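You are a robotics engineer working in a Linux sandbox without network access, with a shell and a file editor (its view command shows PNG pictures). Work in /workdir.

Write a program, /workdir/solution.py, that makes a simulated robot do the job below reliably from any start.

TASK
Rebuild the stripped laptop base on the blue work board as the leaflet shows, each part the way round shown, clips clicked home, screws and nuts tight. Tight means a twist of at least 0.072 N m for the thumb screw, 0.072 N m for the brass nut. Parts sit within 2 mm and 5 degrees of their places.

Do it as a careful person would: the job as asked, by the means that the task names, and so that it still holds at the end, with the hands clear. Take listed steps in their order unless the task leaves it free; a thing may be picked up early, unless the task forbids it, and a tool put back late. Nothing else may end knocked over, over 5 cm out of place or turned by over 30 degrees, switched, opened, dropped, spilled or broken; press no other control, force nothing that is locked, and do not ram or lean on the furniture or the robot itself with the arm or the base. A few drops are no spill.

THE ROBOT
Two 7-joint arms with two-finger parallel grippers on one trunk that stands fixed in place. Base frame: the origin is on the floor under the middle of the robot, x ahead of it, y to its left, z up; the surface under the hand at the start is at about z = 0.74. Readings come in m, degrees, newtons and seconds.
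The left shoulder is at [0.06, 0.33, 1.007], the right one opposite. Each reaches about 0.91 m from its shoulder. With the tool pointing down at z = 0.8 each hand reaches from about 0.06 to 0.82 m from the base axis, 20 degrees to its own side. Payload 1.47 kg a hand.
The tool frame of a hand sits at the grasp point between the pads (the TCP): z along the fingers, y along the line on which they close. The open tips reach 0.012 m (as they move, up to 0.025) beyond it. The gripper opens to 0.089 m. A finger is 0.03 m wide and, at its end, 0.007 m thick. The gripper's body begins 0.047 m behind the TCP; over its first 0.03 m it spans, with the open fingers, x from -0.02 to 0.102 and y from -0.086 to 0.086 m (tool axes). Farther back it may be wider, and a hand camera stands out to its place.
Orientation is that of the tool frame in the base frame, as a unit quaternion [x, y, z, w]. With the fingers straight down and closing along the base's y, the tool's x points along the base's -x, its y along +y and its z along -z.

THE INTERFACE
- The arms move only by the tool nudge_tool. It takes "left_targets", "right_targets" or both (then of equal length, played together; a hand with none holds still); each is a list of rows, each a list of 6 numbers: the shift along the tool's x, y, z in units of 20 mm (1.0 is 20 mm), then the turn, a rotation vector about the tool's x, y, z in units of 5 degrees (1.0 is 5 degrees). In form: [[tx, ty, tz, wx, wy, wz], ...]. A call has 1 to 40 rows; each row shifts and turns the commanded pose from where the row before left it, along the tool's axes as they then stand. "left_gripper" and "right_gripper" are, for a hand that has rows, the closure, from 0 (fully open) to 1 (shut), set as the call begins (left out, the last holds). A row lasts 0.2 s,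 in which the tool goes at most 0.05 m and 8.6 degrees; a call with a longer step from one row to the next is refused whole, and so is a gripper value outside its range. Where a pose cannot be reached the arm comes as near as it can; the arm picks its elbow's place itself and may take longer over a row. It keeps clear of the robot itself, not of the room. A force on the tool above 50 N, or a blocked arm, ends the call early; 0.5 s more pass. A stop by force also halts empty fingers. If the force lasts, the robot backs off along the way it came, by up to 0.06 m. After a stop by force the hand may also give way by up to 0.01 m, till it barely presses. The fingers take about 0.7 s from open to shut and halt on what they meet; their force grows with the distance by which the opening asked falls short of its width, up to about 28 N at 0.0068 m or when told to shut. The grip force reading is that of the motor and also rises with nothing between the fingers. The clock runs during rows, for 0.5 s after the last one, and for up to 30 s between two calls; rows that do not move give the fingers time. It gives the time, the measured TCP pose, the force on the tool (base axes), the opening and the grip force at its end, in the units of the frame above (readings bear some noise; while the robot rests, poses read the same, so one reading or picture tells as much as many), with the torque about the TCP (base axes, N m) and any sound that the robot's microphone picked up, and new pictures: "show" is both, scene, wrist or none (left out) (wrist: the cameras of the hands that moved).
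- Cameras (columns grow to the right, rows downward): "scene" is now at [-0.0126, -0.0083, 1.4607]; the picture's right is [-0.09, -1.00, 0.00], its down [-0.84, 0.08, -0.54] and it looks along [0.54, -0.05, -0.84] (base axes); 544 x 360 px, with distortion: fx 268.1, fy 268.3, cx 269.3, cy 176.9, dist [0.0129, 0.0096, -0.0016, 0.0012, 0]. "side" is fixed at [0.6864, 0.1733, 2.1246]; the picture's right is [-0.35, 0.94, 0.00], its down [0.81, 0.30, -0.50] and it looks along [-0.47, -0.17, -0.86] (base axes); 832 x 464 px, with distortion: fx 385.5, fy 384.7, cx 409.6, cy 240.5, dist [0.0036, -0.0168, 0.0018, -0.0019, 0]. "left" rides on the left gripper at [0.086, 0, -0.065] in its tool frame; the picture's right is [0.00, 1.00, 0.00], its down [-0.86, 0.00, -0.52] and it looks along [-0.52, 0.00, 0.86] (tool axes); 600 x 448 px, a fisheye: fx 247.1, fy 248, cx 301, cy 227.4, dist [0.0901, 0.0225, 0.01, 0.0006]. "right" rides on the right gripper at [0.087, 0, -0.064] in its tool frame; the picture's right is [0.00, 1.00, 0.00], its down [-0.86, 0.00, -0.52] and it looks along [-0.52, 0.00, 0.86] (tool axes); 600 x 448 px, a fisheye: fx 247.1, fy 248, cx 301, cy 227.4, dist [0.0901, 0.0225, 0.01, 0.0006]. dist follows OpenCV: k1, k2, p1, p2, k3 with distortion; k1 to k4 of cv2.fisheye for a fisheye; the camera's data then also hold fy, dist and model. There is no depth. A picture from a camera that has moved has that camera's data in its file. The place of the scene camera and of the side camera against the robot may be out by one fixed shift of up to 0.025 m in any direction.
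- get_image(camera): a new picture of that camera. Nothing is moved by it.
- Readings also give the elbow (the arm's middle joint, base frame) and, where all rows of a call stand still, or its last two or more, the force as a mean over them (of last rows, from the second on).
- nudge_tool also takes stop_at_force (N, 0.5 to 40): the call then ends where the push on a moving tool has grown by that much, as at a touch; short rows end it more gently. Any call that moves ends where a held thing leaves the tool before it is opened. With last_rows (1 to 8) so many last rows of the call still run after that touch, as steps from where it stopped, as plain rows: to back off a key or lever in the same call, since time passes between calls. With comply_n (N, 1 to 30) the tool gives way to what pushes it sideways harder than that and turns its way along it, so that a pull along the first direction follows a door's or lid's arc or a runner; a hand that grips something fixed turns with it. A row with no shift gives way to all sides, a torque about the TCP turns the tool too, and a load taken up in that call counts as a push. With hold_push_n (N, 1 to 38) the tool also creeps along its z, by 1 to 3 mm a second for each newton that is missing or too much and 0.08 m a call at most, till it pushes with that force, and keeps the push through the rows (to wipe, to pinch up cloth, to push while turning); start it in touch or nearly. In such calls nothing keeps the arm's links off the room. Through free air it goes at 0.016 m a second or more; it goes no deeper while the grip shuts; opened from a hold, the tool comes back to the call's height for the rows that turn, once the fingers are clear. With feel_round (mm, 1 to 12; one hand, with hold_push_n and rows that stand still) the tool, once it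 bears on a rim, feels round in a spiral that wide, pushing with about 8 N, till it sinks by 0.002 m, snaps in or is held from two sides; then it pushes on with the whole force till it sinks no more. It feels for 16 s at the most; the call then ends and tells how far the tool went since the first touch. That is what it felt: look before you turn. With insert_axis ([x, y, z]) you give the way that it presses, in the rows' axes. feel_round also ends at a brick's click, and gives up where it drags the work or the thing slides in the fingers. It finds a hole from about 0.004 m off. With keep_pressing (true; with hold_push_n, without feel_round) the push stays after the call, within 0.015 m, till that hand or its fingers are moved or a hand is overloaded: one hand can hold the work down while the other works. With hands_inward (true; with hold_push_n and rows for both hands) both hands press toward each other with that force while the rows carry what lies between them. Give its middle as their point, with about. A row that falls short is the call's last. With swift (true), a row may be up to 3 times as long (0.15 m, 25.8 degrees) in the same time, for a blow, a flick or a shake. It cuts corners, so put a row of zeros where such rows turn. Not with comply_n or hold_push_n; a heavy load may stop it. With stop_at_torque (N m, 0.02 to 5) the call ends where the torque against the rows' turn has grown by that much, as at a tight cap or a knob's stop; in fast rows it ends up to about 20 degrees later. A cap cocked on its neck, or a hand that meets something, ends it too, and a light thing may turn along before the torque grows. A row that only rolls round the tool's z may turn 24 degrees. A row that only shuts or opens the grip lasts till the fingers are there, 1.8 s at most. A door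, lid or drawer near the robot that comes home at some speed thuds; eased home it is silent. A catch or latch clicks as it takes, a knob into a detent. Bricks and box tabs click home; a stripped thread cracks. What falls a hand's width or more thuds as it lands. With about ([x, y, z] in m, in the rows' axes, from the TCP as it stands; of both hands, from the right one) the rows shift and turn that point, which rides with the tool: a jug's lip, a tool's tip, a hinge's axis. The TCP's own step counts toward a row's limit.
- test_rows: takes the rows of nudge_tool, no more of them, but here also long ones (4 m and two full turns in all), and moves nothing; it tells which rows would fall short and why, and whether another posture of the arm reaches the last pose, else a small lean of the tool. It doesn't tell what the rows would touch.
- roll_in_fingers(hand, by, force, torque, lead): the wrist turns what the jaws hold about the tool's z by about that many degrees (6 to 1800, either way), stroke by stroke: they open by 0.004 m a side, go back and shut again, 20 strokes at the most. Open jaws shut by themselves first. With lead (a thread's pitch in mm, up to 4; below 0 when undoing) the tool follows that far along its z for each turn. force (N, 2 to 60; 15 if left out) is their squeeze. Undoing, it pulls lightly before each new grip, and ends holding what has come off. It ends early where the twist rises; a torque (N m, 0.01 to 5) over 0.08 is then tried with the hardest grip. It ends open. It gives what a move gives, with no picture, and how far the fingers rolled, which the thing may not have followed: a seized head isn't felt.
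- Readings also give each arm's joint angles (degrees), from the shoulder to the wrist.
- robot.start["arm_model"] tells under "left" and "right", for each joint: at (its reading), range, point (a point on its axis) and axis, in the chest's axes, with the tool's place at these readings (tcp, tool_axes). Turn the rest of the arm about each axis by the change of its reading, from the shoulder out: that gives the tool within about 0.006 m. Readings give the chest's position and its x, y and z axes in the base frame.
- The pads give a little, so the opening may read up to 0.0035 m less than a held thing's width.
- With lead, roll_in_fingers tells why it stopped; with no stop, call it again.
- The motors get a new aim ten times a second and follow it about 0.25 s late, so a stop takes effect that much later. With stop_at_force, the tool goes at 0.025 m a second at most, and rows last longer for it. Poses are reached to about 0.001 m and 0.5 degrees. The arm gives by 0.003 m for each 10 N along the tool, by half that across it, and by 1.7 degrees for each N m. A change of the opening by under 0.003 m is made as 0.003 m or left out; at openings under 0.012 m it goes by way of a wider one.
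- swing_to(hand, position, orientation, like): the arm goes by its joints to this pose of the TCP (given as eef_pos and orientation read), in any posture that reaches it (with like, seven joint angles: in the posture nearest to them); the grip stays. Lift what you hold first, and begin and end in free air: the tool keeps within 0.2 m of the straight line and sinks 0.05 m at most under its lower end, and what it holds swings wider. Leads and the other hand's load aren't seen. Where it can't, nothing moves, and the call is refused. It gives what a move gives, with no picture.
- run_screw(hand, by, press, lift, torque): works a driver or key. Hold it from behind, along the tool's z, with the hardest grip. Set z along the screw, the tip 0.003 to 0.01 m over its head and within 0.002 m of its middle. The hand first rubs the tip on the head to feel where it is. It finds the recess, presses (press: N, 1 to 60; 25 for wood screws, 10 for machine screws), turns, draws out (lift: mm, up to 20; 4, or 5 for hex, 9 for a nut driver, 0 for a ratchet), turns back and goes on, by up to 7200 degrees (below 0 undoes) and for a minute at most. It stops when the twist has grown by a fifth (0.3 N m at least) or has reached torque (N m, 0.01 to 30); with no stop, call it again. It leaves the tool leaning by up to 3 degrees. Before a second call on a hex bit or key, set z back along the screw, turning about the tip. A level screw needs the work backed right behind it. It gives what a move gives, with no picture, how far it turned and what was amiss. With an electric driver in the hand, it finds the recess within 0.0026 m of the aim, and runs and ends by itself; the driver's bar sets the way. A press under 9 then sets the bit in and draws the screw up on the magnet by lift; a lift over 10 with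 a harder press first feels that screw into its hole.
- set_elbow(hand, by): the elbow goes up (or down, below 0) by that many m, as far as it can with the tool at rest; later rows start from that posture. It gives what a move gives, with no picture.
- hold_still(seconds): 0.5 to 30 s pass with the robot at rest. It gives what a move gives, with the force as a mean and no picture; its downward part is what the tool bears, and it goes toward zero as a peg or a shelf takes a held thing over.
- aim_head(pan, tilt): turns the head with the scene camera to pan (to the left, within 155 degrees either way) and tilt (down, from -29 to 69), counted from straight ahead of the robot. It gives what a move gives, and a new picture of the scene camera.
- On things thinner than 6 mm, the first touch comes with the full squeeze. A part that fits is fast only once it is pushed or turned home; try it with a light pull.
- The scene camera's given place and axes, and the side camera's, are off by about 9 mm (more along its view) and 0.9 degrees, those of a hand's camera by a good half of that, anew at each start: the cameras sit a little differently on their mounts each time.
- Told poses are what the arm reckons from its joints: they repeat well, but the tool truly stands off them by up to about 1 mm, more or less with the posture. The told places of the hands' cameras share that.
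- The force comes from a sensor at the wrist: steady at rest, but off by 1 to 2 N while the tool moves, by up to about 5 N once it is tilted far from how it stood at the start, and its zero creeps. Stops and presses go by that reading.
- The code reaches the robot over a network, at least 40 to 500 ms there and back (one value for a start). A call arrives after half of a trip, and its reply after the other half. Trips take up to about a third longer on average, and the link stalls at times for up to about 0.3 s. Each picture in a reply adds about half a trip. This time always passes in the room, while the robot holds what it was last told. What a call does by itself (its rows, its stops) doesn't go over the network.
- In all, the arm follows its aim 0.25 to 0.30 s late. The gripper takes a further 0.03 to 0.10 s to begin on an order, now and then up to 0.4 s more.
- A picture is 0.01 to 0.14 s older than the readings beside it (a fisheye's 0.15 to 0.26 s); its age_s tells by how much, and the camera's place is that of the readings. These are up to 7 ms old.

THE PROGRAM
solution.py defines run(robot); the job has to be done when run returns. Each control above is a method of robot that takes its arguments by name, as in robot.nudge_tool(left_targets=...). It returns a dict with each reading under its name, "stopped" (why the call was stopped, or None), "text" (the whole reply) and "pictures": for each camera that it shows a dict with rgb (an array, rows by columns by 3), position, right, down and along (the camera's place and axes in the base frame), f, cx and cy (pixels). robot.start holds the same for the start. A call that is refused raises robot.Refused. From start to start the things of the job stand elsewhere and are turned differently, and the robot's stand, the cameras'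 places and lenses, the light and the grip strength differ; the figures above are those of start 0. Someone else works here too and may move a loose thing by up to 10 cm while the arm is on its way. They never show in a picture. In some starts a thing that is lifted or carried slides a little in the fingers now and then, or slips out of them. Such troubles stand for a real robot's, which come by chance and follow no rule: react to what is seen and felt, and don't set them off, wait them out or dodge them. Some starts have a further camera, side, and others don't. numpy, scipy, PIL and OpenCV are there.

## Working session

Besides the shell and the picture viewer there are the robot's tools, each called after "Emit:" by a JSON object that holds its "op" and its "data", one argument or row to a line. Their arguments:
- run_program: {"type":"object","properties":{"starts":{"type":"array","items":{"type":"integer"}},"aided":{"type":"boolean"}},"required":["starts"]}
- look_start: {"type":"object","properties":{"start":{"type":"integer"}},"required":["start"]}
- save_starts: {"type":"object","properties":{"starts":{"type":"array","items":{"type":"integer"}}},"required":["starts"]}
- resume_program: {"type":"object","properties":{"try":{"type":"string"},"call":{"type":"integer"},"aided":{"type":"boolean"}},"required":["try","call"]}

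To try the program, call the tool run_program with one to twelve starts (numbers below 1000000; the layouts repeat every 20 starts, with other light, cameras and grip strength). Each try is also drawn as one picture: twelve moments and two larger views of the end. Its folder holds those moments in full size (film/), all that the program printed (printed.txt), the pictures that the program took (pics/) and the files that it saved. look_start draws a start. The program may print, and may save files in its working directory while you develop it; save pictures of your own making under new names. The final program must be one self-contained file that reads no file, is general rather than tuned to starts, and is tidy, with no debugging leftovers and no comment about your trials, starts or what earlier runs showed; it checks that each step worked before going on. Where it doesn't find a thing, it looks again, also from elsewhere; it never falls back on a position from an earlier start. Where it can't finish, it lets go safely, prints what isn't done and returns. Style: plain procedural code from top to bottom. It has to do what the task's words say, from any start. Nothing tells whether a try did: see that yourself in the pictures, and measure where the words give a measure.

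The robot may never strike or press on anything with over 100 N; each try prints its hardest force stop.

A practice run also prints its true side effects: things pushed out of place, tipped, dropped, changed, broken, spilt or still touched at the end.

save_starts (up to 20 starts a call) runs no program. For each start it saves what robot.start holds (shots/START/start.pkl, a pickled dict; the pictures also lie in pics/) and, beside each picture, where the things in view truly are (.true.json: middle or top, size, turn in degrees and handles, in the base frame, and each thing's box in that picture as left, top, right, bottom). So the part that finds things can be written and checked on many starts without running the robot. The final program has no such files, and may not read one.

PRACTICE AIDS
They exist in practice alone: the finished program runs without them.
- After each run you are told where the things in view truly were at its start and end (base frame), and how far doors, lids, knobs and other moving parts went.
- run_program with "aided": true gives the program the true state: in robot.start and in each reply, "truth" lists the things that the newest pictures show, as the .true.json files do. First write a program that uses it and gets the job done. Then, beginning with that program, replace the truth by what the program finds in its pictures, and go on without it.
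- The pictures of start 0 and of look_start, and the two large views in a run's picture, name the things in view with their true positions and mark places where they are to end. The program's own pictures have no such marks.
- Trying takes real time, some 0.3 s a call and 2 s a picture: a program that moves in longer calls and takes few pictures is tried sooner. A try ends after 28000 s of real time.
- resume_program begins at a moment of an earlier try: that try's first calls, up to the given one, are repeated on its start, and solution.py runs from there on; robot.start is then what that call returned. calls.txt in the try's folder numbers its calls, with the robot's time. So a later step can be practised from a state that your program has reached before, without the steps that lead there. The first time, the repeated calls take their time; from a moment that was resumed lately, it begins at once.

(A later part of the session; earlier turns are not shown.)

```bash
cd /workdir/dev; cat p5_look.py
```

```text
# ---------------------------------------------------------------- looking for things

def lines_of_sight(view):
    """The direction in which each pixel looks, in the camera's axes."""
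    angles = np.radians(np.arange(0, 88 if view["model"] == "fisheye" else 60, 0.25))
    ahead = np.c_[np.sin(angles), 0 * angles, np.cos(angles)]
    radii = (project({**view, "pose": np.eye(4)}, ahead)[:, 0] - view["cx"]) / view["f"]
    rows, columns = np.indices(view["picture"].shape[:2])
    x, y = (columns - view["cx"]) / view["f"], (rows - view["cy"]) / view["fy"]
    radius = np.hypot(x, y) + 1e-9
    angle = np.interp(radius, radii, angles)
    return np.dstack([x / radius * np.sin(angle), y / radius * np.sin(angle), np.cos(angle)]).astype(np.float32)


def colour_density(tones, colours):
    table = COLOUR_TABLE[colours]
    return density(tones, table[..., :3], table[..., 3:])


def ground_density(tones):
    """How usual each pixel's tones are for bare board or table, going by the pixels round it."""
    coarse = cv2.medianBlur(np.clip(tones[::4, ::4] * 64 + 128.5, 0, 255).astype(np.uint8), 13)
    coarse = (coarse.astype(np.float32) - 128) / 64
    grounds = [COLOUR_NAMES.index(c) for c in ("board", "table")]
    likes = [np.clip(2.5 * likeness(coarse, c) - 0.5, 0, 1).astype(np.float32) for c in grounds]
    total = np.ones(tones.shape[:2], np.float32)
    for ground, like in zip(grounds, likes):
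        weight = cv2.GaussianBlur(like, (0, 0), 1.5)
        local = cv2.GaussianBlur(coarse * like[..., None], (0, 0), 1.5) / (weight[..., None] + 1e-6)
        local, weight, other = (cv2.resize(image, tones.shape[1::-1]) for image in (local, weight, 1 - np.maximum(*likes)))
        lit = density(tones, local, np.float32([0.08, 0.05, 0.03]))
        shaded = density(tones, local - np.float32([0.2, 0, 0]), np.float32([0.16, 0.06, 0.03]))
        total += np.minimum(4 * weight, 1) * (0.7 * lit + 0.2 * shaded) + 0.4 * other * colour_density(tones, ground)
    return total


def make_view(camera, picture):
    view = {key: picture[key] for key in ("f", "fy", "cx", "cy", "dist", "model")}
    view.update(camera=camera, pose=shift(*1000 * np.array(picture["position"])), blockers=[], picture=picture["rgb"].astype(np.float32))
    view["pose"][:3, :3] = np.array([picture["right"], picture["down"], picture["along"]]).T
    view["tones"] = tones_of(view["picture"])
    if camera in HANDS:
        view["tool"] = tool_pose(camera)
        view["pose"] = view["tool"] @ world["mounts"].setdefault(camera, inverse(view["tool"]) @ view["pose"])
        view["blockers"] = [(fingers(gap_of(camera), 0.6), view["tool"])]
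    if camera not in world["rays"]:
        world["rays"][camera] = lines_of_sight(view)
    return view


def look(camera):
    return make_view(camera, ask("get_image", camera=camera)["pictures"][camera])


def level_of_board():
    return world["board"]["pose"][2, 3] - 3


def heights_under(points, things):
    """The top of the table, the board or whichever of these things stands under each point."""
    tops = np.full(len(points), level_of_board() - 8)
    eye = points.mean(0) + [0, 0, 1e5]
    for thing in [world["board"], *things]:
        back = inverse(thing["pose"])
        shares = cast(solids_of(thing), carry(back, eye), carry(back, points))[1]
        hit = np.isfinite(shares)
        tops[hit] = np.maximum(tops[hit], eye[2] + shares[hit] * (points[hit, 2] - eye[2]))
    return tops


def built():
    return [thing for thing in world["things"] if thing.get("fitted")]


def clearance(name, pose, margin=0):
    """How far a thing at this pose is over the ground, with its outline widened by a margin."""
    corners = corners_of(SHAPES[name], pose)
    outward = unit((corners - middle_of(name, pose)) * [1, 1, 0])
    return (corners[:, 2] - heights_under(corners + margin * outward, built())).min()


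def unrest(name, pose):
    """How far a thing at this pose would float over the ground, or be sunk into it."""
    return max(-clearance(name, pose, -2), clearance(name, pose, 2), 0)


def board_before(name, pose):
    """The board as a blocker, if a thing reaches down behind its edge."""
    low = name in SMALL and corners_of(SHAPES[name], pose)[:, 2].min() < level_of_board() - 4
    return [(SHAPES["board"], shift(0, 0, -0.5) @ world["board"]["pose"])] if low else []


def covered(solids, pose, view, step=1, blockers=()):
    """The rows and columns of the pixels that a shape covers, with its colours and distances there."""
    height, width = view["tones"].shape[:2]
    pixels = project(view, corners_of(solids, pose))
    margin = 2 + 0.1 * np.ptp(pixels, axis=0).max()
    low = np.maximum(pixels.min(0) - margin, 0).astype(int) // step * step
    high = np.maximum(np.minimum(pixels.max(0) + margin, [width, height]).astype(int), low)
    rows, columns = (grid.ravel() for grid in np.mgrid[low[1]:high[1]:step, low[0]:high[0]:step])
    camera = inverse(pose) @ view["pose"]
    colours, distances = cast(solids, camera[:3, 3], carry(camera, world["rays"][view["camera"]][rows, columns]))
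    hit = np.isfinite(distances)
    for others, place in blockers:
        camera = inverse(place) @ view["pose"]
        hit &= distances < cast(others, camera[:3, 3], carry(camera, world["rays"][view["camera"]][rows, columns]))[1]
    return rows[hit], columns[hit], colours[hit], distances[hit]


def usual_of(view):
    """For each pixel, how well it is explained without a further thing; 0 where the view shows nothing of use."""
    if "usual" not in view:
        view["usual"] = ground_density(view["tones"])
        rays = world["rays"][view["camera"]][::4, ::4]
        seen = in_sight(view, carry(view["pose"], 400 * rays.reshape(-1, 3))).reshape(rays.shape[:2])
        view["usual"] *= cv2.resize(seen.astype(np.uint8), view["usual"].shape[::-1], interpolation=cv2.INTER_NEAREST)
    return view["usual"]


def explain(things, view, sure):
    """Marks known things in a view, so that they are not taken for others. The surer, the less may lie on them."""
    usual = usual_of(view)
    nearest, shown = np.full(usual.shape, np.inf), np.full(usual.shape, -1)
    for thing in things:
        rows, columns, colours, distances = covered(solids_of(thing), thing["pose"], view, 2)
        front = distances < nearest[rows, columns]
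        nearest[rows[front], columns[front]], shown[rows[front], columns[front]] = distances[front], colours[front]
    usual[(cv2.dilate(np.uint8(shown >= 0), np.ones((2, 2))) > 0) & (usual > 0)] = sure
    for colour in np.unique(shown[shown >= 0]):
        mask = (cv2.dilate(np.uint8(shown == colour), np.ones((5, 5))) > 0) & (usual > 0)
        usual[mask] = np.maximum(usual[mask], TRUST * colour_density(view["tones"][mask], colour) + sure)


def evidence(view, rows, columns, colours):
    """How much better these pixels suit the given colours than what is expected there anyway."""
    usual = usual_of(view)[rows, columns]
    return np.clip(np.log((colour_density(view["tones"][rows, columns], colours) + 0.3) / (usual + 1e-3)), -3, 3) * (usual > 0)


def pixels_at(view, points):
    height, width = view["tones"].shape[:2]
    pixels = np.rint(project(view, points)).astype(int)
    return np.clip(pixels[..., 1], 0, height - 1), np.clip(pixels[..., 0], 0, width - 1)


def stencil(name, lie):
    """A lying thing seen from above: points with their colours and weights. Those round its rim weigh against it."""
    solids = SHAPES[name]
    corners = corners_of(solids, lie)
    lie = shift(*-middle_of(name, lie)[:2], -corners[:, 2].min()) @ lie
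    low, high = corners_of(solids, lie).min(0), corners_of(solids, lie).max(0)
    step = math.sqrt(np.prod(high[:2] - low[:2]) / {"heat sink": 500, "base": 400}.get(name, 40 + 1.2 * max(high - low)))
    x, y = np.meshgrid(*[np.arange(-2.5 * step, h - l + 3 * step, step) + l for l, h in zip(low[:2], high[:2])])
    floor, eye = np.c_[x.ravel(), y.ravel(), 0 * x.ravel()], np.array([0, 0, 5000.0])
    colours, shares = cast(solids, carry(inverse(lie), eye), carry(inverse(lie), floor))
    inside = np.isfinite(shares)
    away = cv2.distanceTransform((~inside).reshape(x.shape).astype(np.uint8), cv2.DIST_L2, 3).ravel()
    rim = (away > 1.5) & (away < 2.5) if step < 3 else (away > 0) & (away < 1.5)
    floor[:, 2] = np.where(inside, 5000 * (1 - shares), high[2] / 2)
    counts = np.bincount(colours[inside])
    weights = counts[colours[inside]] ** -0.4
    return {"lie": lie, "points": np.r_[floor[inside], floor[rim]], "size": np.sort(high[:2] - low[:2]),
            "colours": np.r_[colours[inside], np.full(rim.sum(), counts.argmax())],
            "weights": np.r_[weights / weights.sum(), np.full(rim.sum(), -1.4 / rim.sum())]}


def rate_places(pattern, places, view, level):
    """How well a stencil suits a view at each place, given as x, y and yaw."""
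    cos, sin = np.cos(np.radians(places[:, 2:])), np.sin(np.radians(places[:, 2:]))
    x, y, z = pattern["points"].T
    points = np.stack([places[:, :1] + cos * x - sin * y, places[:, 1:2] + sin * x + cos * y, level + z + 0 * cos], -1)
    marks = evidence(view, *pixels_at(view, points), pattern["colours"])
    return np.where(pattern["weights"] < 0, np.maximum(marks, 0), marks) @ pattern["weights"]


def view_costs(views, points):
    """For each view and point, a figure that is low where the point is seen from near and from above."""
    costs = []
    for view in views:
        lines = view["pose"][:3, 3] - points
        seen = usual_of(view)[pixels_at(view, points)] > 0
        for dx, dy in ((15, 15), (15, -15), (-15, 15), (-15, -15)):
            seen = seen * (1 - 0.2 * (usual_of(view)[pixels_at(view, points + [dx, dy, 0])] == 0))
        costs.append(np.sum(lines ** 2, 1) / np.maximum(lines[:, 2], 1) / (seen + 1e-6))
    return np.array(costs)


def best_apart(name, rated_places, size, count, variety):
    """The best-rated places, each a rating, a place and a view: up to variety of them, turned differently, at any one spot."""
    chosen = []
    for item in sorted(rated_places, key=lambda item: -item[0]):
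        near = [place for _, place, _ in chosen if math.dist(place[:2], item[1][:2]) < 5 + 0.55 * size]
        if len(chosen) < count and len(near) < variety and all(abs(wrap(place[2] - item[1][2], PERIODS.get(name, 360))) > 55 for place in near):
            chosen.append(item)
    return chosen


def candidates(name, views, centre, extent, level, count, variety=2):
    """The likeliest rough poses of a thing that lies at about this level, within an extent of the centre.

    For each way of lying it gives up to count poses, and up to variety of them at any one spot."""
    poses = []
    for lie in LIES.get(name, [np.eye(4)]):
        pattern = stencil(name, lie)
        step = min(max(2.5, pattern["size"][0] / 6), 6 if name == "heat sink" else 30)
        steps = np.array([step, step, min(30, math.degrees(2.2 * step / pattern["size"][1]))])
        x, y = np.meshgrid(*[np.arange(-e, e + step / 2, step) + c for c, e in zip(centre, extent)])
        points = np.c_[x.ravel(), y.ravel(), np.full(x.size, level + 5)]
        costs = view_costs(views, points)
        found, refined = [], []
        for number, view in enumerate(views):
            mine = points[(costs.argmin(0) == number) & (costs.min(0) < 1e4)]
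            spots = mine[:, None] + np.array([(u, v, 0) for u in (-1, 0, 1) for v in (-1, 0, 1)]) * step * 1.2
            marks = np.max([evidence(view, *pixels_at(view, spots), c) for c in set(pattern["colours"])], 0)
            mine = mine[np.mean(marks > GATE, 1) > 0.4]
            places = np.array([(*point[:2], yaw) for point in mine for yaw in np.arange(0, 360, steps[2])]).reshape(-1, 3)
            if len(places):
                ratings = np.concatenate([rate_places(pattern, places[i:i + 2000], view, level) for i in range(0, len(places), 2000)])
                found += [(ratings[i], places[i], view) for i in np.argsort(-ratings)[:1000] if ratings[i] > -0.6]
        for rating, place, view in best_apart(name, found, pattern["size"][1], 3 * count + 3, variety + 1):
            for share in 0.5 ** np.arange(1, math.log2(step) + 1):
                trials = place + share * steps * (np.indices((5, 5, 3)).reshape(3, -1).T - [2, 2, 1])
                ratings = rate_places(pattern, trials, view, level)
                rating, place = ratings.max(), trials[ratings.argmax()]
            refined.append((rating, place, view))
        for _, place, _ in best_apart(name, refined, pattern["size"][1], count, variety):
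            poses.append(shift(*place[:2], level) @ turn("z", place[2]) @ pattern["lie"])
    return poses


def best_views(name, pose, views, count):
    costs = view_costs(views, middle_of(name, pose)[None])[:, 0]
    return [views[i] for i in np.argsort(costs)[:count] if costs[i] < 2.2 * costs.min()]


def suitability(name, pose, views):
    """How well the colours of the views suit a thing at this pose, less how far its main colour spills over its rim."""
    step = 3 if name in ("base", "mainboard", "battery") else 1
    marks, kinds, spills = [], [], []
    for view in views:
        rows, columns, colours, _ = covered(SHAPES[name], pose, view, step, board_before(name, pose))
        seen = usual_of(view)[rows, columns] > 0
        if seen.sum() > 15:
            mask = np.ones(view["usual"].shape, np.uint8)
            mask[rows, columns] = 0
            away = cv2.distanceTransform(mask, cv2.DIST_L2, 3)
            marks.append(evidence(view, rows[seen], columns[seen], colours[seen]))
            kinds.append(colours[seen])
            spills.append(evidence(view, *np.nonzero((away > 1.5 + step) & (away < 4 + step)), np.bincount(colours).argmax()))
    if not marks:
        return -3.0
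    kinds = np.concatenate(kinds)
    return float(np.average(np.concatenate(marks), weights=np.bincount(kinds)[kinds] ** -0.4) - np.maximum(np.concatenate(spills), 0).mean())


def brightness_round(pose, view, radii, angles, heights):
    """A view's brightness at points round a thing's axis; the angles count from the side toward the camera."""
    eye = carry(inverse(pose), view["pose"][:3, 3])
    angles = math.atan2(eye[1], eye[0]) + np.radians(angles)
    points = np.stack(np.broadcast_arrays(radii * np.cos(angles), radii * np.sin(angles), heights), -1)
    return sample(view["tones"], project(view, carry(pose, points)))[..., 0]


def ribbing(pose, view):
    """How clearly a view shows the ribs on the side of a screw's head, from 0 to 1."""
    grey = brightness_round(pose, view, 6.15, np.linspace(-48, 48, 25), np.linspace(3.2, 8.4, 8)[:, None])
    bends = grey[:, 2:-2] - (grey[:, :-4] + grey[:, 4:]) / 2
    return float(np.clip(np.median(np.abs(bends.mean(0))) / (0.03 + np.median(bends.std(0))) - 0.25, 0, 1))


def shows_collar(pose, views):
    """Whether the slanting views show a dark arc on top of a standing nut: its collar, which belongs underneath."""
    slanting = [view for view in views if unit(carry(inverse(pose), view["pose"][:3, 3]))[2] < 0.88]
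    profiles = [brightness_round(pose, view, np.arange(2.5, 6, 0.5)[:, None], np.arange(-50, 51, 5), 10).mean(1) for view in slanting]
    return bool(profiles) and np.mean([(grey[0] + grey[-1]) / 2 - grey[2:5].min() for grey in profiles]) > 0.11


def rated(name, pose, views, spreads, reaches):
    """Fits a thing to the views and rates the result."""
    pose, agreement = fit(SHAPES[name], pose, views, spreads, reaches, blockers=board_before(name, pose))
    rating = suitability(name, pose, views) + 4 * agreement
    if name in SMALL:
        rating -= 0.2 * np.clip(unrest(name, pose) - 1, 0, 6)
    if name == "screw":
        rating += 2.5 * max(ribbing(pose, view) for view in views) - 1
    return {"name": name, "pose": pose, "rating": rating, "agreement": agreement}


def sighting_of(name, pose, views):
    """Finds how high a thing lies on the first view's line of sight, and fits it from there."""
    eye = views[0]["pose"][:3, 3] - middle_of(name, pose)
    reach = max(3.5, 2.5 * views[0]["f"] / np.linalg.norm(eye))
    spreads = [3, 3, 3, 6, 6, 6] if len(views) > 1 else [3, 3, 1, 3, 3, 6]
    if name in SMALL:
        drop = level_of_board() - corners_of(SHAPES[name], pose)[:, 2].min()
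        lifts = [shift(*eye * rise / eye[2]) @ pose for rise in {round(rise) for rise in (drop, drop - 8, -clearance(name, pose, -2), 0)}]
        pose = max(lifts, key=lambda lifted: suitability(name, lifted, views) - 0.2 * min(unrest(name, lifted), 7))
        spreads[2] /= 3
    elif len(views) > 1:
        lifts = [shift(*eye * rise / eye[2]) @ pose for rise in (0, -8, -4, 4, 8, 14)]
        pose = max(lifts, key=lambda lifted: suitability(name, lifted, views[1:]))
    return rated(name, pose, views, spreads, (reach, reach, 2.5, 1.5))


def find(name, views, centre, extent, level, count=4, variety=2):
    """Sightings of a thing, the best first."""
    poses = candidates(name, views, centre, extent, level, count, variety)
    return sorted((sighting_of(name, pose, best_views(name, pose, views, 3)) for pose in poses), key=rating_of, reverse=True)


def rating_of(sighting):
    return sighting["rating"]


def agreement_with(name, pose, view):
    return fit(SHAPES[name], pose, [view], [0.3] * 6, (1.5,), blockers=board_before(name, pose))[1]


def laid_flat(name, pose):
    """The pose, turned about the thing's middle till the thing lies level."""
    up = pose[2, :3] * ([1, 1, 0] if name in ROUND and abs(pose[2, 2]) < 0.7 else np.abs(pose[2, :3]) == np.abs(pose[2, :3]).max())
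    axis, middle = np.cross(pose[:3, :3] @ unit(up), [0, 0, 1]), middle_of(name, pose)
    return shift(*middle) @ spin(unit(axis) * math.degrees(math.asin(np.linalg.norm(axis)))) @ shift(*-middle) @ pose


def examine(thing, views):
    """The best sighting of a thing at about its last known place, with all the poses that look alike tried out."""
    name, known = thing["name"], thing["pose"]
    poses = [known] + candidates(name, views[:1], middle_of(name, known)[:2], (14, 14), corners_of(SHAPES[name], known)[:, 2].min(), 2)
    best = max((sighting_of(name, pose, views) for pose in poses), key=rating_of)
    centre = shift(*SHAPES[name][0]["middle"])
    start = shift(*middle_of(name, best["pose"])) if name in ROUND else best["pose"] @ centre
    others = [sighting_of(name, start @ change @ inverse(centre), views) for change in LOOKALIKES.get(name, [turn("z", 180)])]
    best = max([best] + others, key=rating_of)
    level = rated(name, laid_flat(name, best["pose"]), views, [2, 2, 2 if len(views) > 1 else 0.5, 0.1, 0.1, 4], (3, 2, 1.5))
    note("examined", name, len(views), best["rating"], best["pose"], "level", level["rating"], level["pose"], sorted([round(o["rating"], 1) for o in others])[-3:])
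    if level["rating"] > best["rating"] - 0.3:
        best = level
    if name in ROUND:
        best["pose"] = frame(best["pose"][:3, 3], best["pose"][:3, 2], known[:3, 0] + 0.01 * known[:3, 1])
    return best
```

```bash
cd /workdir/dev; cat p7_plan.py p8_about.py
```

```text
# ---------------------------------------------------------------- what goes where, and how it is held

# The leaflet's steps: each part, what it is fitted to, and its place there.
STEPS = [
    ("fan", "base", (68, -104, 1.5)),
    ("speaker", "base", (-90, 100, 0)),
    ("speaker", "base", (-90, -100, 0)),
    ("drive", "base", (-22, 80, 0.8)),
    ("switch card", "base", (35, 85, 4.7)),
    ("port card", "base", (-25, 134, 4.7)),
    ("jack", "base", (36.3, 138.5, 0)),
    ("mainboard", "base", (-18, -58, 7)),
    ("screw", "mainboard", (-46, 80, 1.6)),
    ("screw", "mainboard", (46, -8, 1.6)),
    ("processor", "mainboard", (10, -34, 4.6)),
    ("heat sink", "mainboard", (10, -34, 8.7)),
    ("nut", "mainboard", (10, -6, 9)),
    ("nut", "mainboard", (10, -62, 9)),
    ("memory", "mainboard", (24, 38, 4.6)),
    ("memory", "mainboard", (-28, 38, 4.6)),
    ("cell", "mainboard", (-32, -59, 3.6)),
    ("radio card", "mainboard", (-34, -26, 4.6)),
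    ("battery", "base", (76, 34, 0)),
]

# How a part is lowered: the height of its guides or pegs over the seat, the force that ends the way down,
# and the greatest height over the seat at which it is let go.
ENTRIES = {
    "fan": (10, 9, 1.5), "speaker": (9, 7, 1.5), "drive": (5, 9, 2.6), "switch card": (6, 7, 1.5), "port card": (6, 7, 1.5),
    "jack": (4.5, 9, 3), "mainboard": (8, 7, 1.8), "screw": (6, 4, 3.2), "processor": (6, 4, 6), "heat sink": (14, 4, 3),
    "nut": (9, 4, 5.8), "memory": (3, 6, 1.8), "cell": (4.5, 4, 4.5), "radio card": (3.5, 4, 3.5), "battery": (7, 9, 2.6),
}

# Grips in the part's frame, the best first: x, y and height of the fingertips, bearing of the closing line, width.
GRIPS = {
    "fan": [(0, 0, 6, 90, 56)],
    "speaker": [(0, y, z, 0, 16) for z in (5.5, 8.5) for y in (0, 7, -7)] + [(0, 0, 9.7, 90, 48)],
    "drive": [(0, 0, 2.5, 90, 54), (0, 0, 4.5, 90, 54)],
    "switch card": [(0, 0, 3.2, 0, 14)],
    "port card": [(0, 4, 2.8, 90, 14)],
    "jack": [(-6, 0, 6, 90, 16), (0, -9, 7.8, 0, 14), (-10, 0, 6, 90, 16)],
    "mainboard": [(10, -34, 9.2, 90, 59)],
    "screw": [(0, 0, 6, 0, 12.3)],
    "processor": [(0, 0, -1.5, 0, 35)],
    "heat sink": [(66, -47, -3.5, 90, 10.3)],
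    "nut": [(0, 0, 4, 0, 12.4)],
    "memory": [(0, 0, 0.5, 0, 30)],
    "cell": [(0, 3, -0.3, 0, 20)],
    "radio card": [(0, 0, -0.3, 90, 30)],
    "battery": [(0, y, 9, 0, 48) for y in (0, 15, -15)],
}

# The turns about its upright axis with which a part fits equally well, with room for the fingers.
TURNS = {"speaker": (0, 180), "switch card": (0, 180), "screw": range(0, 360, 30), "nut": range(0, 360, 30)}

# Where the fingertips press a part home: bearing of the closing line, gap, and height of the part's top.
# The drive is pressed at its edges only.
PRESSES = {
    "fan": (90, 38, 10), "drive": (90, 46, 8), "jack": (0, 0, 13), "processor": (0, 0, 2.7), "memory": (90, 20, 4.2),
    "cell": (90, 0, 3.2), "radio card": (0, 0, 2.9), "battery": (90, 60, 18), "speaker": (90, 30, 13),
}

CLIPPED = ("fan", "drive", "jack", "memory", "cell", "radio card", "battery")

# How far down the fingertips go, over the seat, to turn a threaded part.
THREADED = {"screw": 3, "nut": 8}

# Parts that are held too lightly to be rubbed about on their seats.
LIGHTLY_HELD = ("processor", "heat sink", "cell", "radio card")

# How far above the board each part is likely to lie, on its pad.
RESTS = {"mainboard": 14, "memory": 8, "port card": 8, "switch card": 8, "processor": 8, "radio card": 8, "cell": 8}

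# In a hand-over, how far a thing's top stands out of the one hand, and how much of that the other takes.
OFFERED, TAKEN = 5.0, 3.8


def on_board(x, y, z):
    return carry(world["board"]["pose"], [x, y, z])


def host_of(step):
    return next(thing for thing in built() if thing["name"] == step[1])


def seat_of(step):
    return host_of(step)["pose"] @ shift(*step[2])


def all_but(thing):
    return [other for other in world["things"] if other is not thing]


def finger_points(width, gap, margin):
    """Points on the space that the fingertips sweep as they close from a gap to a width, and on the gripper's body."""
    xs = np.linspace(-15 - margin, 15 + margin, 13)
    ys = np.linspace(width / 2 + 1, gap / 2 + 7 + margin, 6)
    tip = tip_length(width)
    points = [(x, y, tip) for x in xs for y in ys] + [(x, y, tip - back) for x in xs[[0, -1]] for y in ys for back in (5, 10, 20, 30)]
    return np.array([(x, side * y, z) for x, y, z in points + [(102, 30, -45), (0, 86, -45)] for side in (1, -1)])


def crowding(tool, width, gap, obstacles):
    """A cost for fingers that would come down on or close to something."""
    cost = 0.0
    for margin, weight in ((0.5, 30), (2.5, 2)):
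        points = carry(tool, finger_points(width, gap, margin))
        depths = heights_under(points, obstacles) + 0.2 - points[:, 2]
        cost += weight * (np.clip(depths.max(), 0, 1) + np.mean(np.clip(depths, 0, 4)))
    return cost


def strain(hand, tool):
    """A cost for a pose at or beyond the limits of an arm, or with the camera near the leaflet."""
    distance = from_shoulder(hand, tool[:3, 3] - 150 * tool[:3, 2] * [1, 1, 0])[0]
    beyond = carry(inverse(world["board"]["pose"]) @ tool, [110, 0, -65])[0] - 200
    return (2 * max(distance - REACH, 0) + 0.02 * max(distance - 600, 0) + 0.04 * max(230 - distance, 0)
            + 5 * max(abs(wrist_angle(hand, tool) - 180) - 168, 0) + max(beyond, 0))


def effort(hand, tool):
    return strain(hand, tool) + abs(wrist_angle(hand, tool) - present_wrist_angle(hand)) / 90


def grip_pose(grip, flip):
    """The tool's pose in the frame of the part that it holds."""
    x, y, tip, bearing, width = grip
    return shift(x, y, tip + tip_length(width - 1)) @ turn("z", bearing + 90 + flip) @ DOWN


def best_turn(name, hand, seat, held, wrist):
    """The cost and the turn of the best way for a hand to bring a part on to its seat."""
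    ends = {angle: seat @ turn("z", angle) @ held for angle in TURNS.get(name, (0,))}
    return min((strain(hand, end) + abs(wrist_angle(hand, end) - wrist) / 90, angle) for angle, end in ends.items())


def upright_plans(thing, seat, hand):
    """Ways to take a thing from above: to put it on its seat, or else to move it to where it is better had."""
    name = thing["name"]
    spins = range(0, 360, 30) if name in ROUND else [0]
    for angle, (rank, grip), flip in itertools.product(spins, enumerate(GRIPS[name]), (0, 180)):
        pose, held = thing["pose"] @ turn("z", angle), grip_pose(grip, flip)
        cost = best_turn(name, hand, seat, held, wrist_angle(hand, pose @ held))[0]
        yield {"pose": pose, "held": held, "width": grip[4], "purpose": "put" if cost < 25 else "move", "cost": min(cost, 25) + 0.6 * rank}
        for along in (-9, 9) if name in SMALL + ROUND else ():
            yield {"pose": pose, "held": held @ shift(along, 0, 0), "width": grip[4], "purpose": "move", "cost": 26 + 0.6 * rank}


def fallen_plans(thing):
    """Ways to take a fallen thing: with its top standing out for the other hand, or else just to move it."""
    name, pose = thing["name"], thing["pose"]
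    down = -laid_flat(name, pose)[2, :3]
    inverted = down[2] > 0.5
    for angle in range(0, 360, 30 if inverted and name in ROUND else 90):
        axes = frame([0, 0, 0], down, [1, 0, 0] if inverted else [0, 0, -1]) @ turn("z", angle)
        corners = corners_of(SHAPES[name], inverse(axes))
        low, high = corners.min(0), corners.max(0)
        middle, size = (low + high) / 2, high - low
        rises = [rise for rise in (2.2, 4.2, 8.5) if rise < max(size[2] * (0.45 if name in ROUND else 0.65), 3)]
        places = [(middle[0] + along, rise, "move", 25 + rise / 3 + 3 * (angle % 180 > 0)) for along in (0, -9, 9) for rise in rises]
        if inverted:
            places.append((middle[0], OFFERED, "hand over", 0))
        elif angle == 0:
            places += [(low[0] + OFFERED + 15, rise, "hand over", rise / 3) for rise in rises]
        for x, rise, purpose, cost in places if size[1] < FULL_GAP - 4 else ():
            held = axes @ shift(x, middle[1], high[2] - rise - tip_length(size[1] - 1))
            yield {"pose": pose, "held": held, "width": size[1], "purpose": purpose, "cost": cost}


def plan_grasp(thing, seat, hands):
    """The best way to take a thing, with room for the fingers, and not one that has just failed."""
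    plans, best = [], None
    for hand in hands:
        for plan in upright_plans(thing, seat, hand) if tilt_of(thing["pose"]) < 45 else fallen_plans(thing):
            tool = plan["pose"] @ plan["held"]
            plans.append({**plan, "hand": hand, "tool": tool, "cost": plan["cost"] + effort(hand, tool)})
    obstacles = [other for other in all_but(thing) if math.dist(other["pose"][:2, 3], thing["pose"][:2, 3]) < 300]
    for plan in sorted(plans, key=lambda plan: plan["cost"]):
        for play_room, extra in ((9, 0), (6, 0.7), (3.5, 2.5)):
            gap = min(plan["width"] + play_room, FULL_GAP)
            cost = plan["cost"] + extra + sum(5 + 5 * (gap > failed_gap - 0.5) for failed, failed_gap in thing["failed"] if close(plan["tool"], failed, 2.5, 20))
            if best is None or cost < best["cost"]:
                cost += crowding(plan["tool"], plan["width"], gap, obstacles)
                if best is None or cost < best["cost"]:
                    best = {**plan, "cost": cost, "gap": gap}
    return best


def free_place(thing, hand, seat):
    """A point on the board with room round it for a thing and the fingers, within reach of both hands and near a seat."""
    hulls = [cv2.convexHull(corners_of(solids_of(other), other["pose"])[:, :2].astype(np.float32)) for other in all_but(thing)]
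    needed = 35 + max(solid["radius"] + np.linalg.norm(solid["middle"][:2]) for solid in SHAPES[thing["name"]])

    def cost(point):
        room = min(-cv2.pointPolygonTest(hull, tuple(point[:2]), True) for hull in hulls)
        strains = [strain(h, upright(h, point, 180)) for h in HANDS]
        return max(needed - room, 0) + strains[HANDS.index(hand)] + min(sum(strains), 15) + 0.03 * math.dist(point, seat[:3, 3])

    return min((on_board(x, y, -3) for x in range(-165, 91, 15) for y in range(-390, 400, 15)), key=cost)


# ---------------------------------------------------------------- getting about

def within_reach(hand, pose, nearest=230):
    """The pose, moved to where the arm reaches with ease and keeps off the leaflet."""
    pose = pose.copy()
    pose[0, 3] = min(pose[0, 3], on_board(110, 0, 0)[0])
    distance, bearing = from_shoulder(hand, pose[:3, 3])
    pose[:2, 3] += (np.clip(distance, nearest, 690) - distance) * turn("z", bearing)[:2, 0]
    return pose


def overlooking(hand, point, height, wrist=None):
    """A pose from which the hand's camera sees the surroundings of a point."""
    wrist = 180 - 140 * side_of(hand) if wrist is None else wrist
    return within_reach(hand, upright(hand, [*point[:2], level_of_board() + height], wrist) @ shift(-40, 0, 0), 290)


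def raised(pose, height):
    return shift(0, 0, max(level_of_board() + height - pose[2, 3], 0)) @ pose


def clear_of_things(pose, gap, room):
    """The pose, raised till the fingertips have some room under them."""
    points = carry(pose, finger_points(0, gap, 5))
    return shift(0, 0, max((heights_under(points, world["things"]) + room - points[:, 2]).max(), 0)) @ pose


def easy_wrist(hand):
    return float(np.clip(present_wrist_angle(hand), 40, 320))


def travel(hand, pose, gap=None, rest=2, height=85, stride=45):
    """Goes up, across and down to a pose; if the arm's posture is in the way, it takes a better one and tries again."""
    for attempt in range(2):
        now = aim_of(hand)
        stops = [] if close(shift(0, 0, pose[2, 3] - now[2, 3]) @ now, pose, 15, 15) else [raised(now, height), raised(pose, height)]
        stops = [stop for stop, end in zip(stops, (now, pose)) if stop[2, 3] > end[2, 3] + 1]
        reply = move({hand: stops + [pose]}, None if gap is None else {hand: gap}, stride, rest)
        if attempt or close(tool_pose(hand), pose, 5, 3) or "left the tool" in reply["text"]:
            break
        note("TRAVEL failed", inverse(pose) @ tool_pose(hand), reading(hand, "joint angles"))
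        move({hand: [raised(tool_pose(hand), height + 75)]})
        swing(hand, within_reach(hand, upright(hand, raised(tool_pose(hand), height + 75)[:3, 3], easy_wrist(hand)), 350))
    raise_elbow(hand)


def parking_pose(hand, wrist, height=150):
    return upright(hand, [400, 520 * side_of(hand), level_of_board() + height], wrist)


def park(hand):
    pose = parking_pose(hand, easy_wrist(hand))
    if math.dist(tool_pose(hand)[:3, 3], pose[:3, 3]) > 60:
        travel(hand, pose, rest=0)


# ---------------------------------------------------------------- learning where everything is

def find_base(views):
    sightings = [s for view in views for s in find("base", [view], (500, 0), (250, 400), 745, 3)]
    return max((s for s in sightings if s["rating"] > 1.5), key=rating_of, default=None)


def locate_base():
    """Finds the base in the first pictures, or else from higher up and farther back. Tells whether it did."""
    pictures = world["robot"].start["pictures"]
    base = find_base([make_view(hand, pictures[hand]) for hand in HANDS])
    for x, y in ((400, 150), (330, 200), (470, 130)):
        if base is None:
            move({hand: [shift(x, y * side_of(hand), 1040) @ DOWN] for hand in HANDS}, rest=2)
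            base = find_base([look(hand) for hand in HANDS])
    if base is not None:
        note("base", base["pose"], base["rating"])
        base.update(pose=shift(*base["pose"][:3, 3]) @ turn("z", yaw_of(base["pose"])), fitted=True)
        world.update(base=base, things=[base], board={"name": "board", "pose": base["pose"]})
    return base is not None


def survey_middle(hand):
    views = []
    for x, y in ((-150, 70 * side_of(hand)), (-20, 0)):
        travel(hand, overlooking(hand, on_board(x, y, 0), 145), FULL_GAP)
        views.append(look(hand))
    return views


def survey_ends():
    """Pictures of both ends of the board, taken with both hands at once."""
    views = []
    for x, y in ((-160, 400), (-160, 240), (-50, 240), (50, 240), (50, 400), (-50, 400)):
        move({hand: [overlooking(hand, on_board(x, y * side_of(hand), 0), 145)] for hand in HANDS}, dict.fromkeys(HANDS, FULL_GAP), rest=1)
        views += [look(hand) for hand in HANDS]
    return views


def calibrate(hand):
    """Looks at the bare base from many sides and touches its floor, to learn how the hand's camera sits.

    Returns two wide views of the base's surroundings, or None if the pictures don't agree."""
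    views = survey_middle(hand)
    sightings = find("base", views[-1:], on_board(0, 0, 0)[:2], (30, 30), level_of_board(), 1) or [world["base"]]
    base = fit(SHAPES["base"], sightings[0]["pose"], views, [9, 9, 9, 0.1, 0.1, 2], (12, 6, 3, 2))[0]
    for wrist in (140, 55, -30):
        move({hand: [upright(hand, carry(base, [-20, -55, 60]), 180 - side_of(hand) * wrist)]}, {hand: 0}, rest=2)
        views.append(look(hand))
    mount, base, agreement = solve_mount(views, base)
    note("mount", hand, mount[:3, 3], base, agreement)
    if agreement < 0.3:
        return None
    pose = tool_pose(hand)
    pose[:2, 3] = carry(base, [-20, -55, 0])[:2]
    advance(hand, pose @ shift(0, 0, 60), 4)
    rise = tool_pose(hand)[2, 3] - tip_length(0) + 0.3 - carry(base, [-20, -55, 0])[2]
    world["mounts"][hand] = shift(0, 0, -rise) @ mount
    world["base"]["pose"] = world["board"]["pose"] = shift(0, 0, rise) @ base
    note("calibrated", hand, rise, world["base"]["pose"])
    travel(hand, parking_pose(hand, 180 - 140 * side_of(hand)), rest=0)
    return [remounted(view, world["mounts"][hand]) for view in views[:2]]


def doubt(name, pose):
    """How much speaks against a sighting: it is of a known thing, or a small thing would lie in a loose one of another kind."""
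    middle = middle_of(name, pose)
    if any(thing["name"] == name and math.dist(middle_of(name, thing["pose"]), middle) < 10 for thing in world["things"]):
        return 10
    points = middle + [(3, 0, 0), (-3, 0, 0), (0, 3, 0), (0, -3, 0)]
    loose = [thing for thing in world["things"] if thing["name"] not in (name, "support") and not thing.get("fitted")]
    return 1.5 * (name in SMALL and np.any(heights_under(points, loose) > max(middle[2], level_of_board() + 1)))


def search(name, views, count, centre=None):
    """Adds the likeliest things of a kind to what is known: from near a point, or from all over the board."""
    centre, extent = (on_board(-45, 0, 0), (185, 470)) if centre is None else (centre, (125, 125))
    sightings, found = find(name, views, centre[:2], extent, level_of_board() + RESTS.get(name, 0), 2 + 3 * count), []
    for sighting in sightings:
        sighting.update(rating=sighting["rating"] - doubt(name, sighting["pose"]), failed=[])
    for _ in range(count):
        best = max(sightings, key=rating_of, default=None)
        if best and best["rating"] > 1.5:
            found.append(best)
            note("found", name, best["pose"], best["rating"])
            for view in views:
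                explain([best], view, 300)
            sightings = [s for s in sightings if s is not best and (
                math.dist(middle_of(name, s["pose"]), middle_of(name, best["pose"])) > 3 * SHAPES[name][0]["radius"]
                or suitability(name, s["pose"], best_views(name, s["pose"], views, 3)) > 0.3)]
    world["things"] += found
    return found


def pad_under(thing):
    """The pad that a part lies on at first, and that stays behind as an obstacle."""
    corners = 0.7 * SHAPES[thing["name"]][0]["corners"]
    low, high = corners.min(0), corners.max(0)
    return {"name": "support", "pose": thing["pose"].copy(), "solids": [box(low[0], high[0], low[1], high[1], -20, -0.5, "pink")]}


def take_stock():
    """Finds the base, calibrates both hand cameras on it, and finds the parts. Tells whether it could."""
    if not locate_base():
        return False
    for hand in HANDS:
        swing(hand, parking_pose(hand, 180 - 140 * side_of(hand), 200))
    views = []
    for hand in HANDS:
        wide = calibrate(hand) or calibrate(hand)
        if wide is None:
            return False
        views += wide
    views += survey_ends()
    for view in views:
        view.pop("usual", None)
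    world["board"]["pose"] = fit(SHAPES["board"], world["board"]["pose"], views, [2, 2, 0.01, 0.01, 0.01, 0.5], (5, 3, 2, 1.5))[0]
    for view in views:
        explain([world["base"]], view, 3000)
    for name in ("mainboard", "battery", "drive", "fan", "heat sink", "foam", "memory", "port card", "switch card",
                 "processor", "radio card", "cell", "speaker", "nut", "jack", "sticker", "screw", "pad"):
        for thing in search(name, views, max(1, sum(step[0] == name for step in STEPS))):
            if name in RESTS:
                world["things"].append(pad_under(thing))
    return True


def account_for(views, sought=None):
    """Marks the known things in the views: all of them, or those near a thing that is sought."""
    known = [other for other in all_but(sought) if other["name"] in SHAPES and (
        sought is None or math.dist(other["pose"][:2, 3], sought["pose"][:2, 3]) < 60 + SHAPES[other["name"]][0]["radius"])]
    for view in views:
        explain(known, view, SURE)
    return views


def look_for(name, point=None):
    """Looks for a missing part round the point where it was last, then everywhere. Returns a list of what it found."""
    if point is not None:
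        hand = min(HANDS, key=lambda hand: from_shoulder(hand, point)[0])
        park(other_hand(hand))
        views = []
        for offset in ((-50, -60, 0), (-50, 60, 0), (50, 60, 0), (50, -60, 0)):
            travel(hand, overlooking(hand, point + offset, 125, easy_wrist(hand)), FULL_GAP)
            views.append(look(hand))
        found = search(name, account_for(views), 1, point)
        if found:
            return found
    views = []
    for hand in HANDS:
        park(other_hand(hand))
        views += survey_middle(hand)
    park(hand)
    return search(name, account_for(views + survey_ends()), 1)
```

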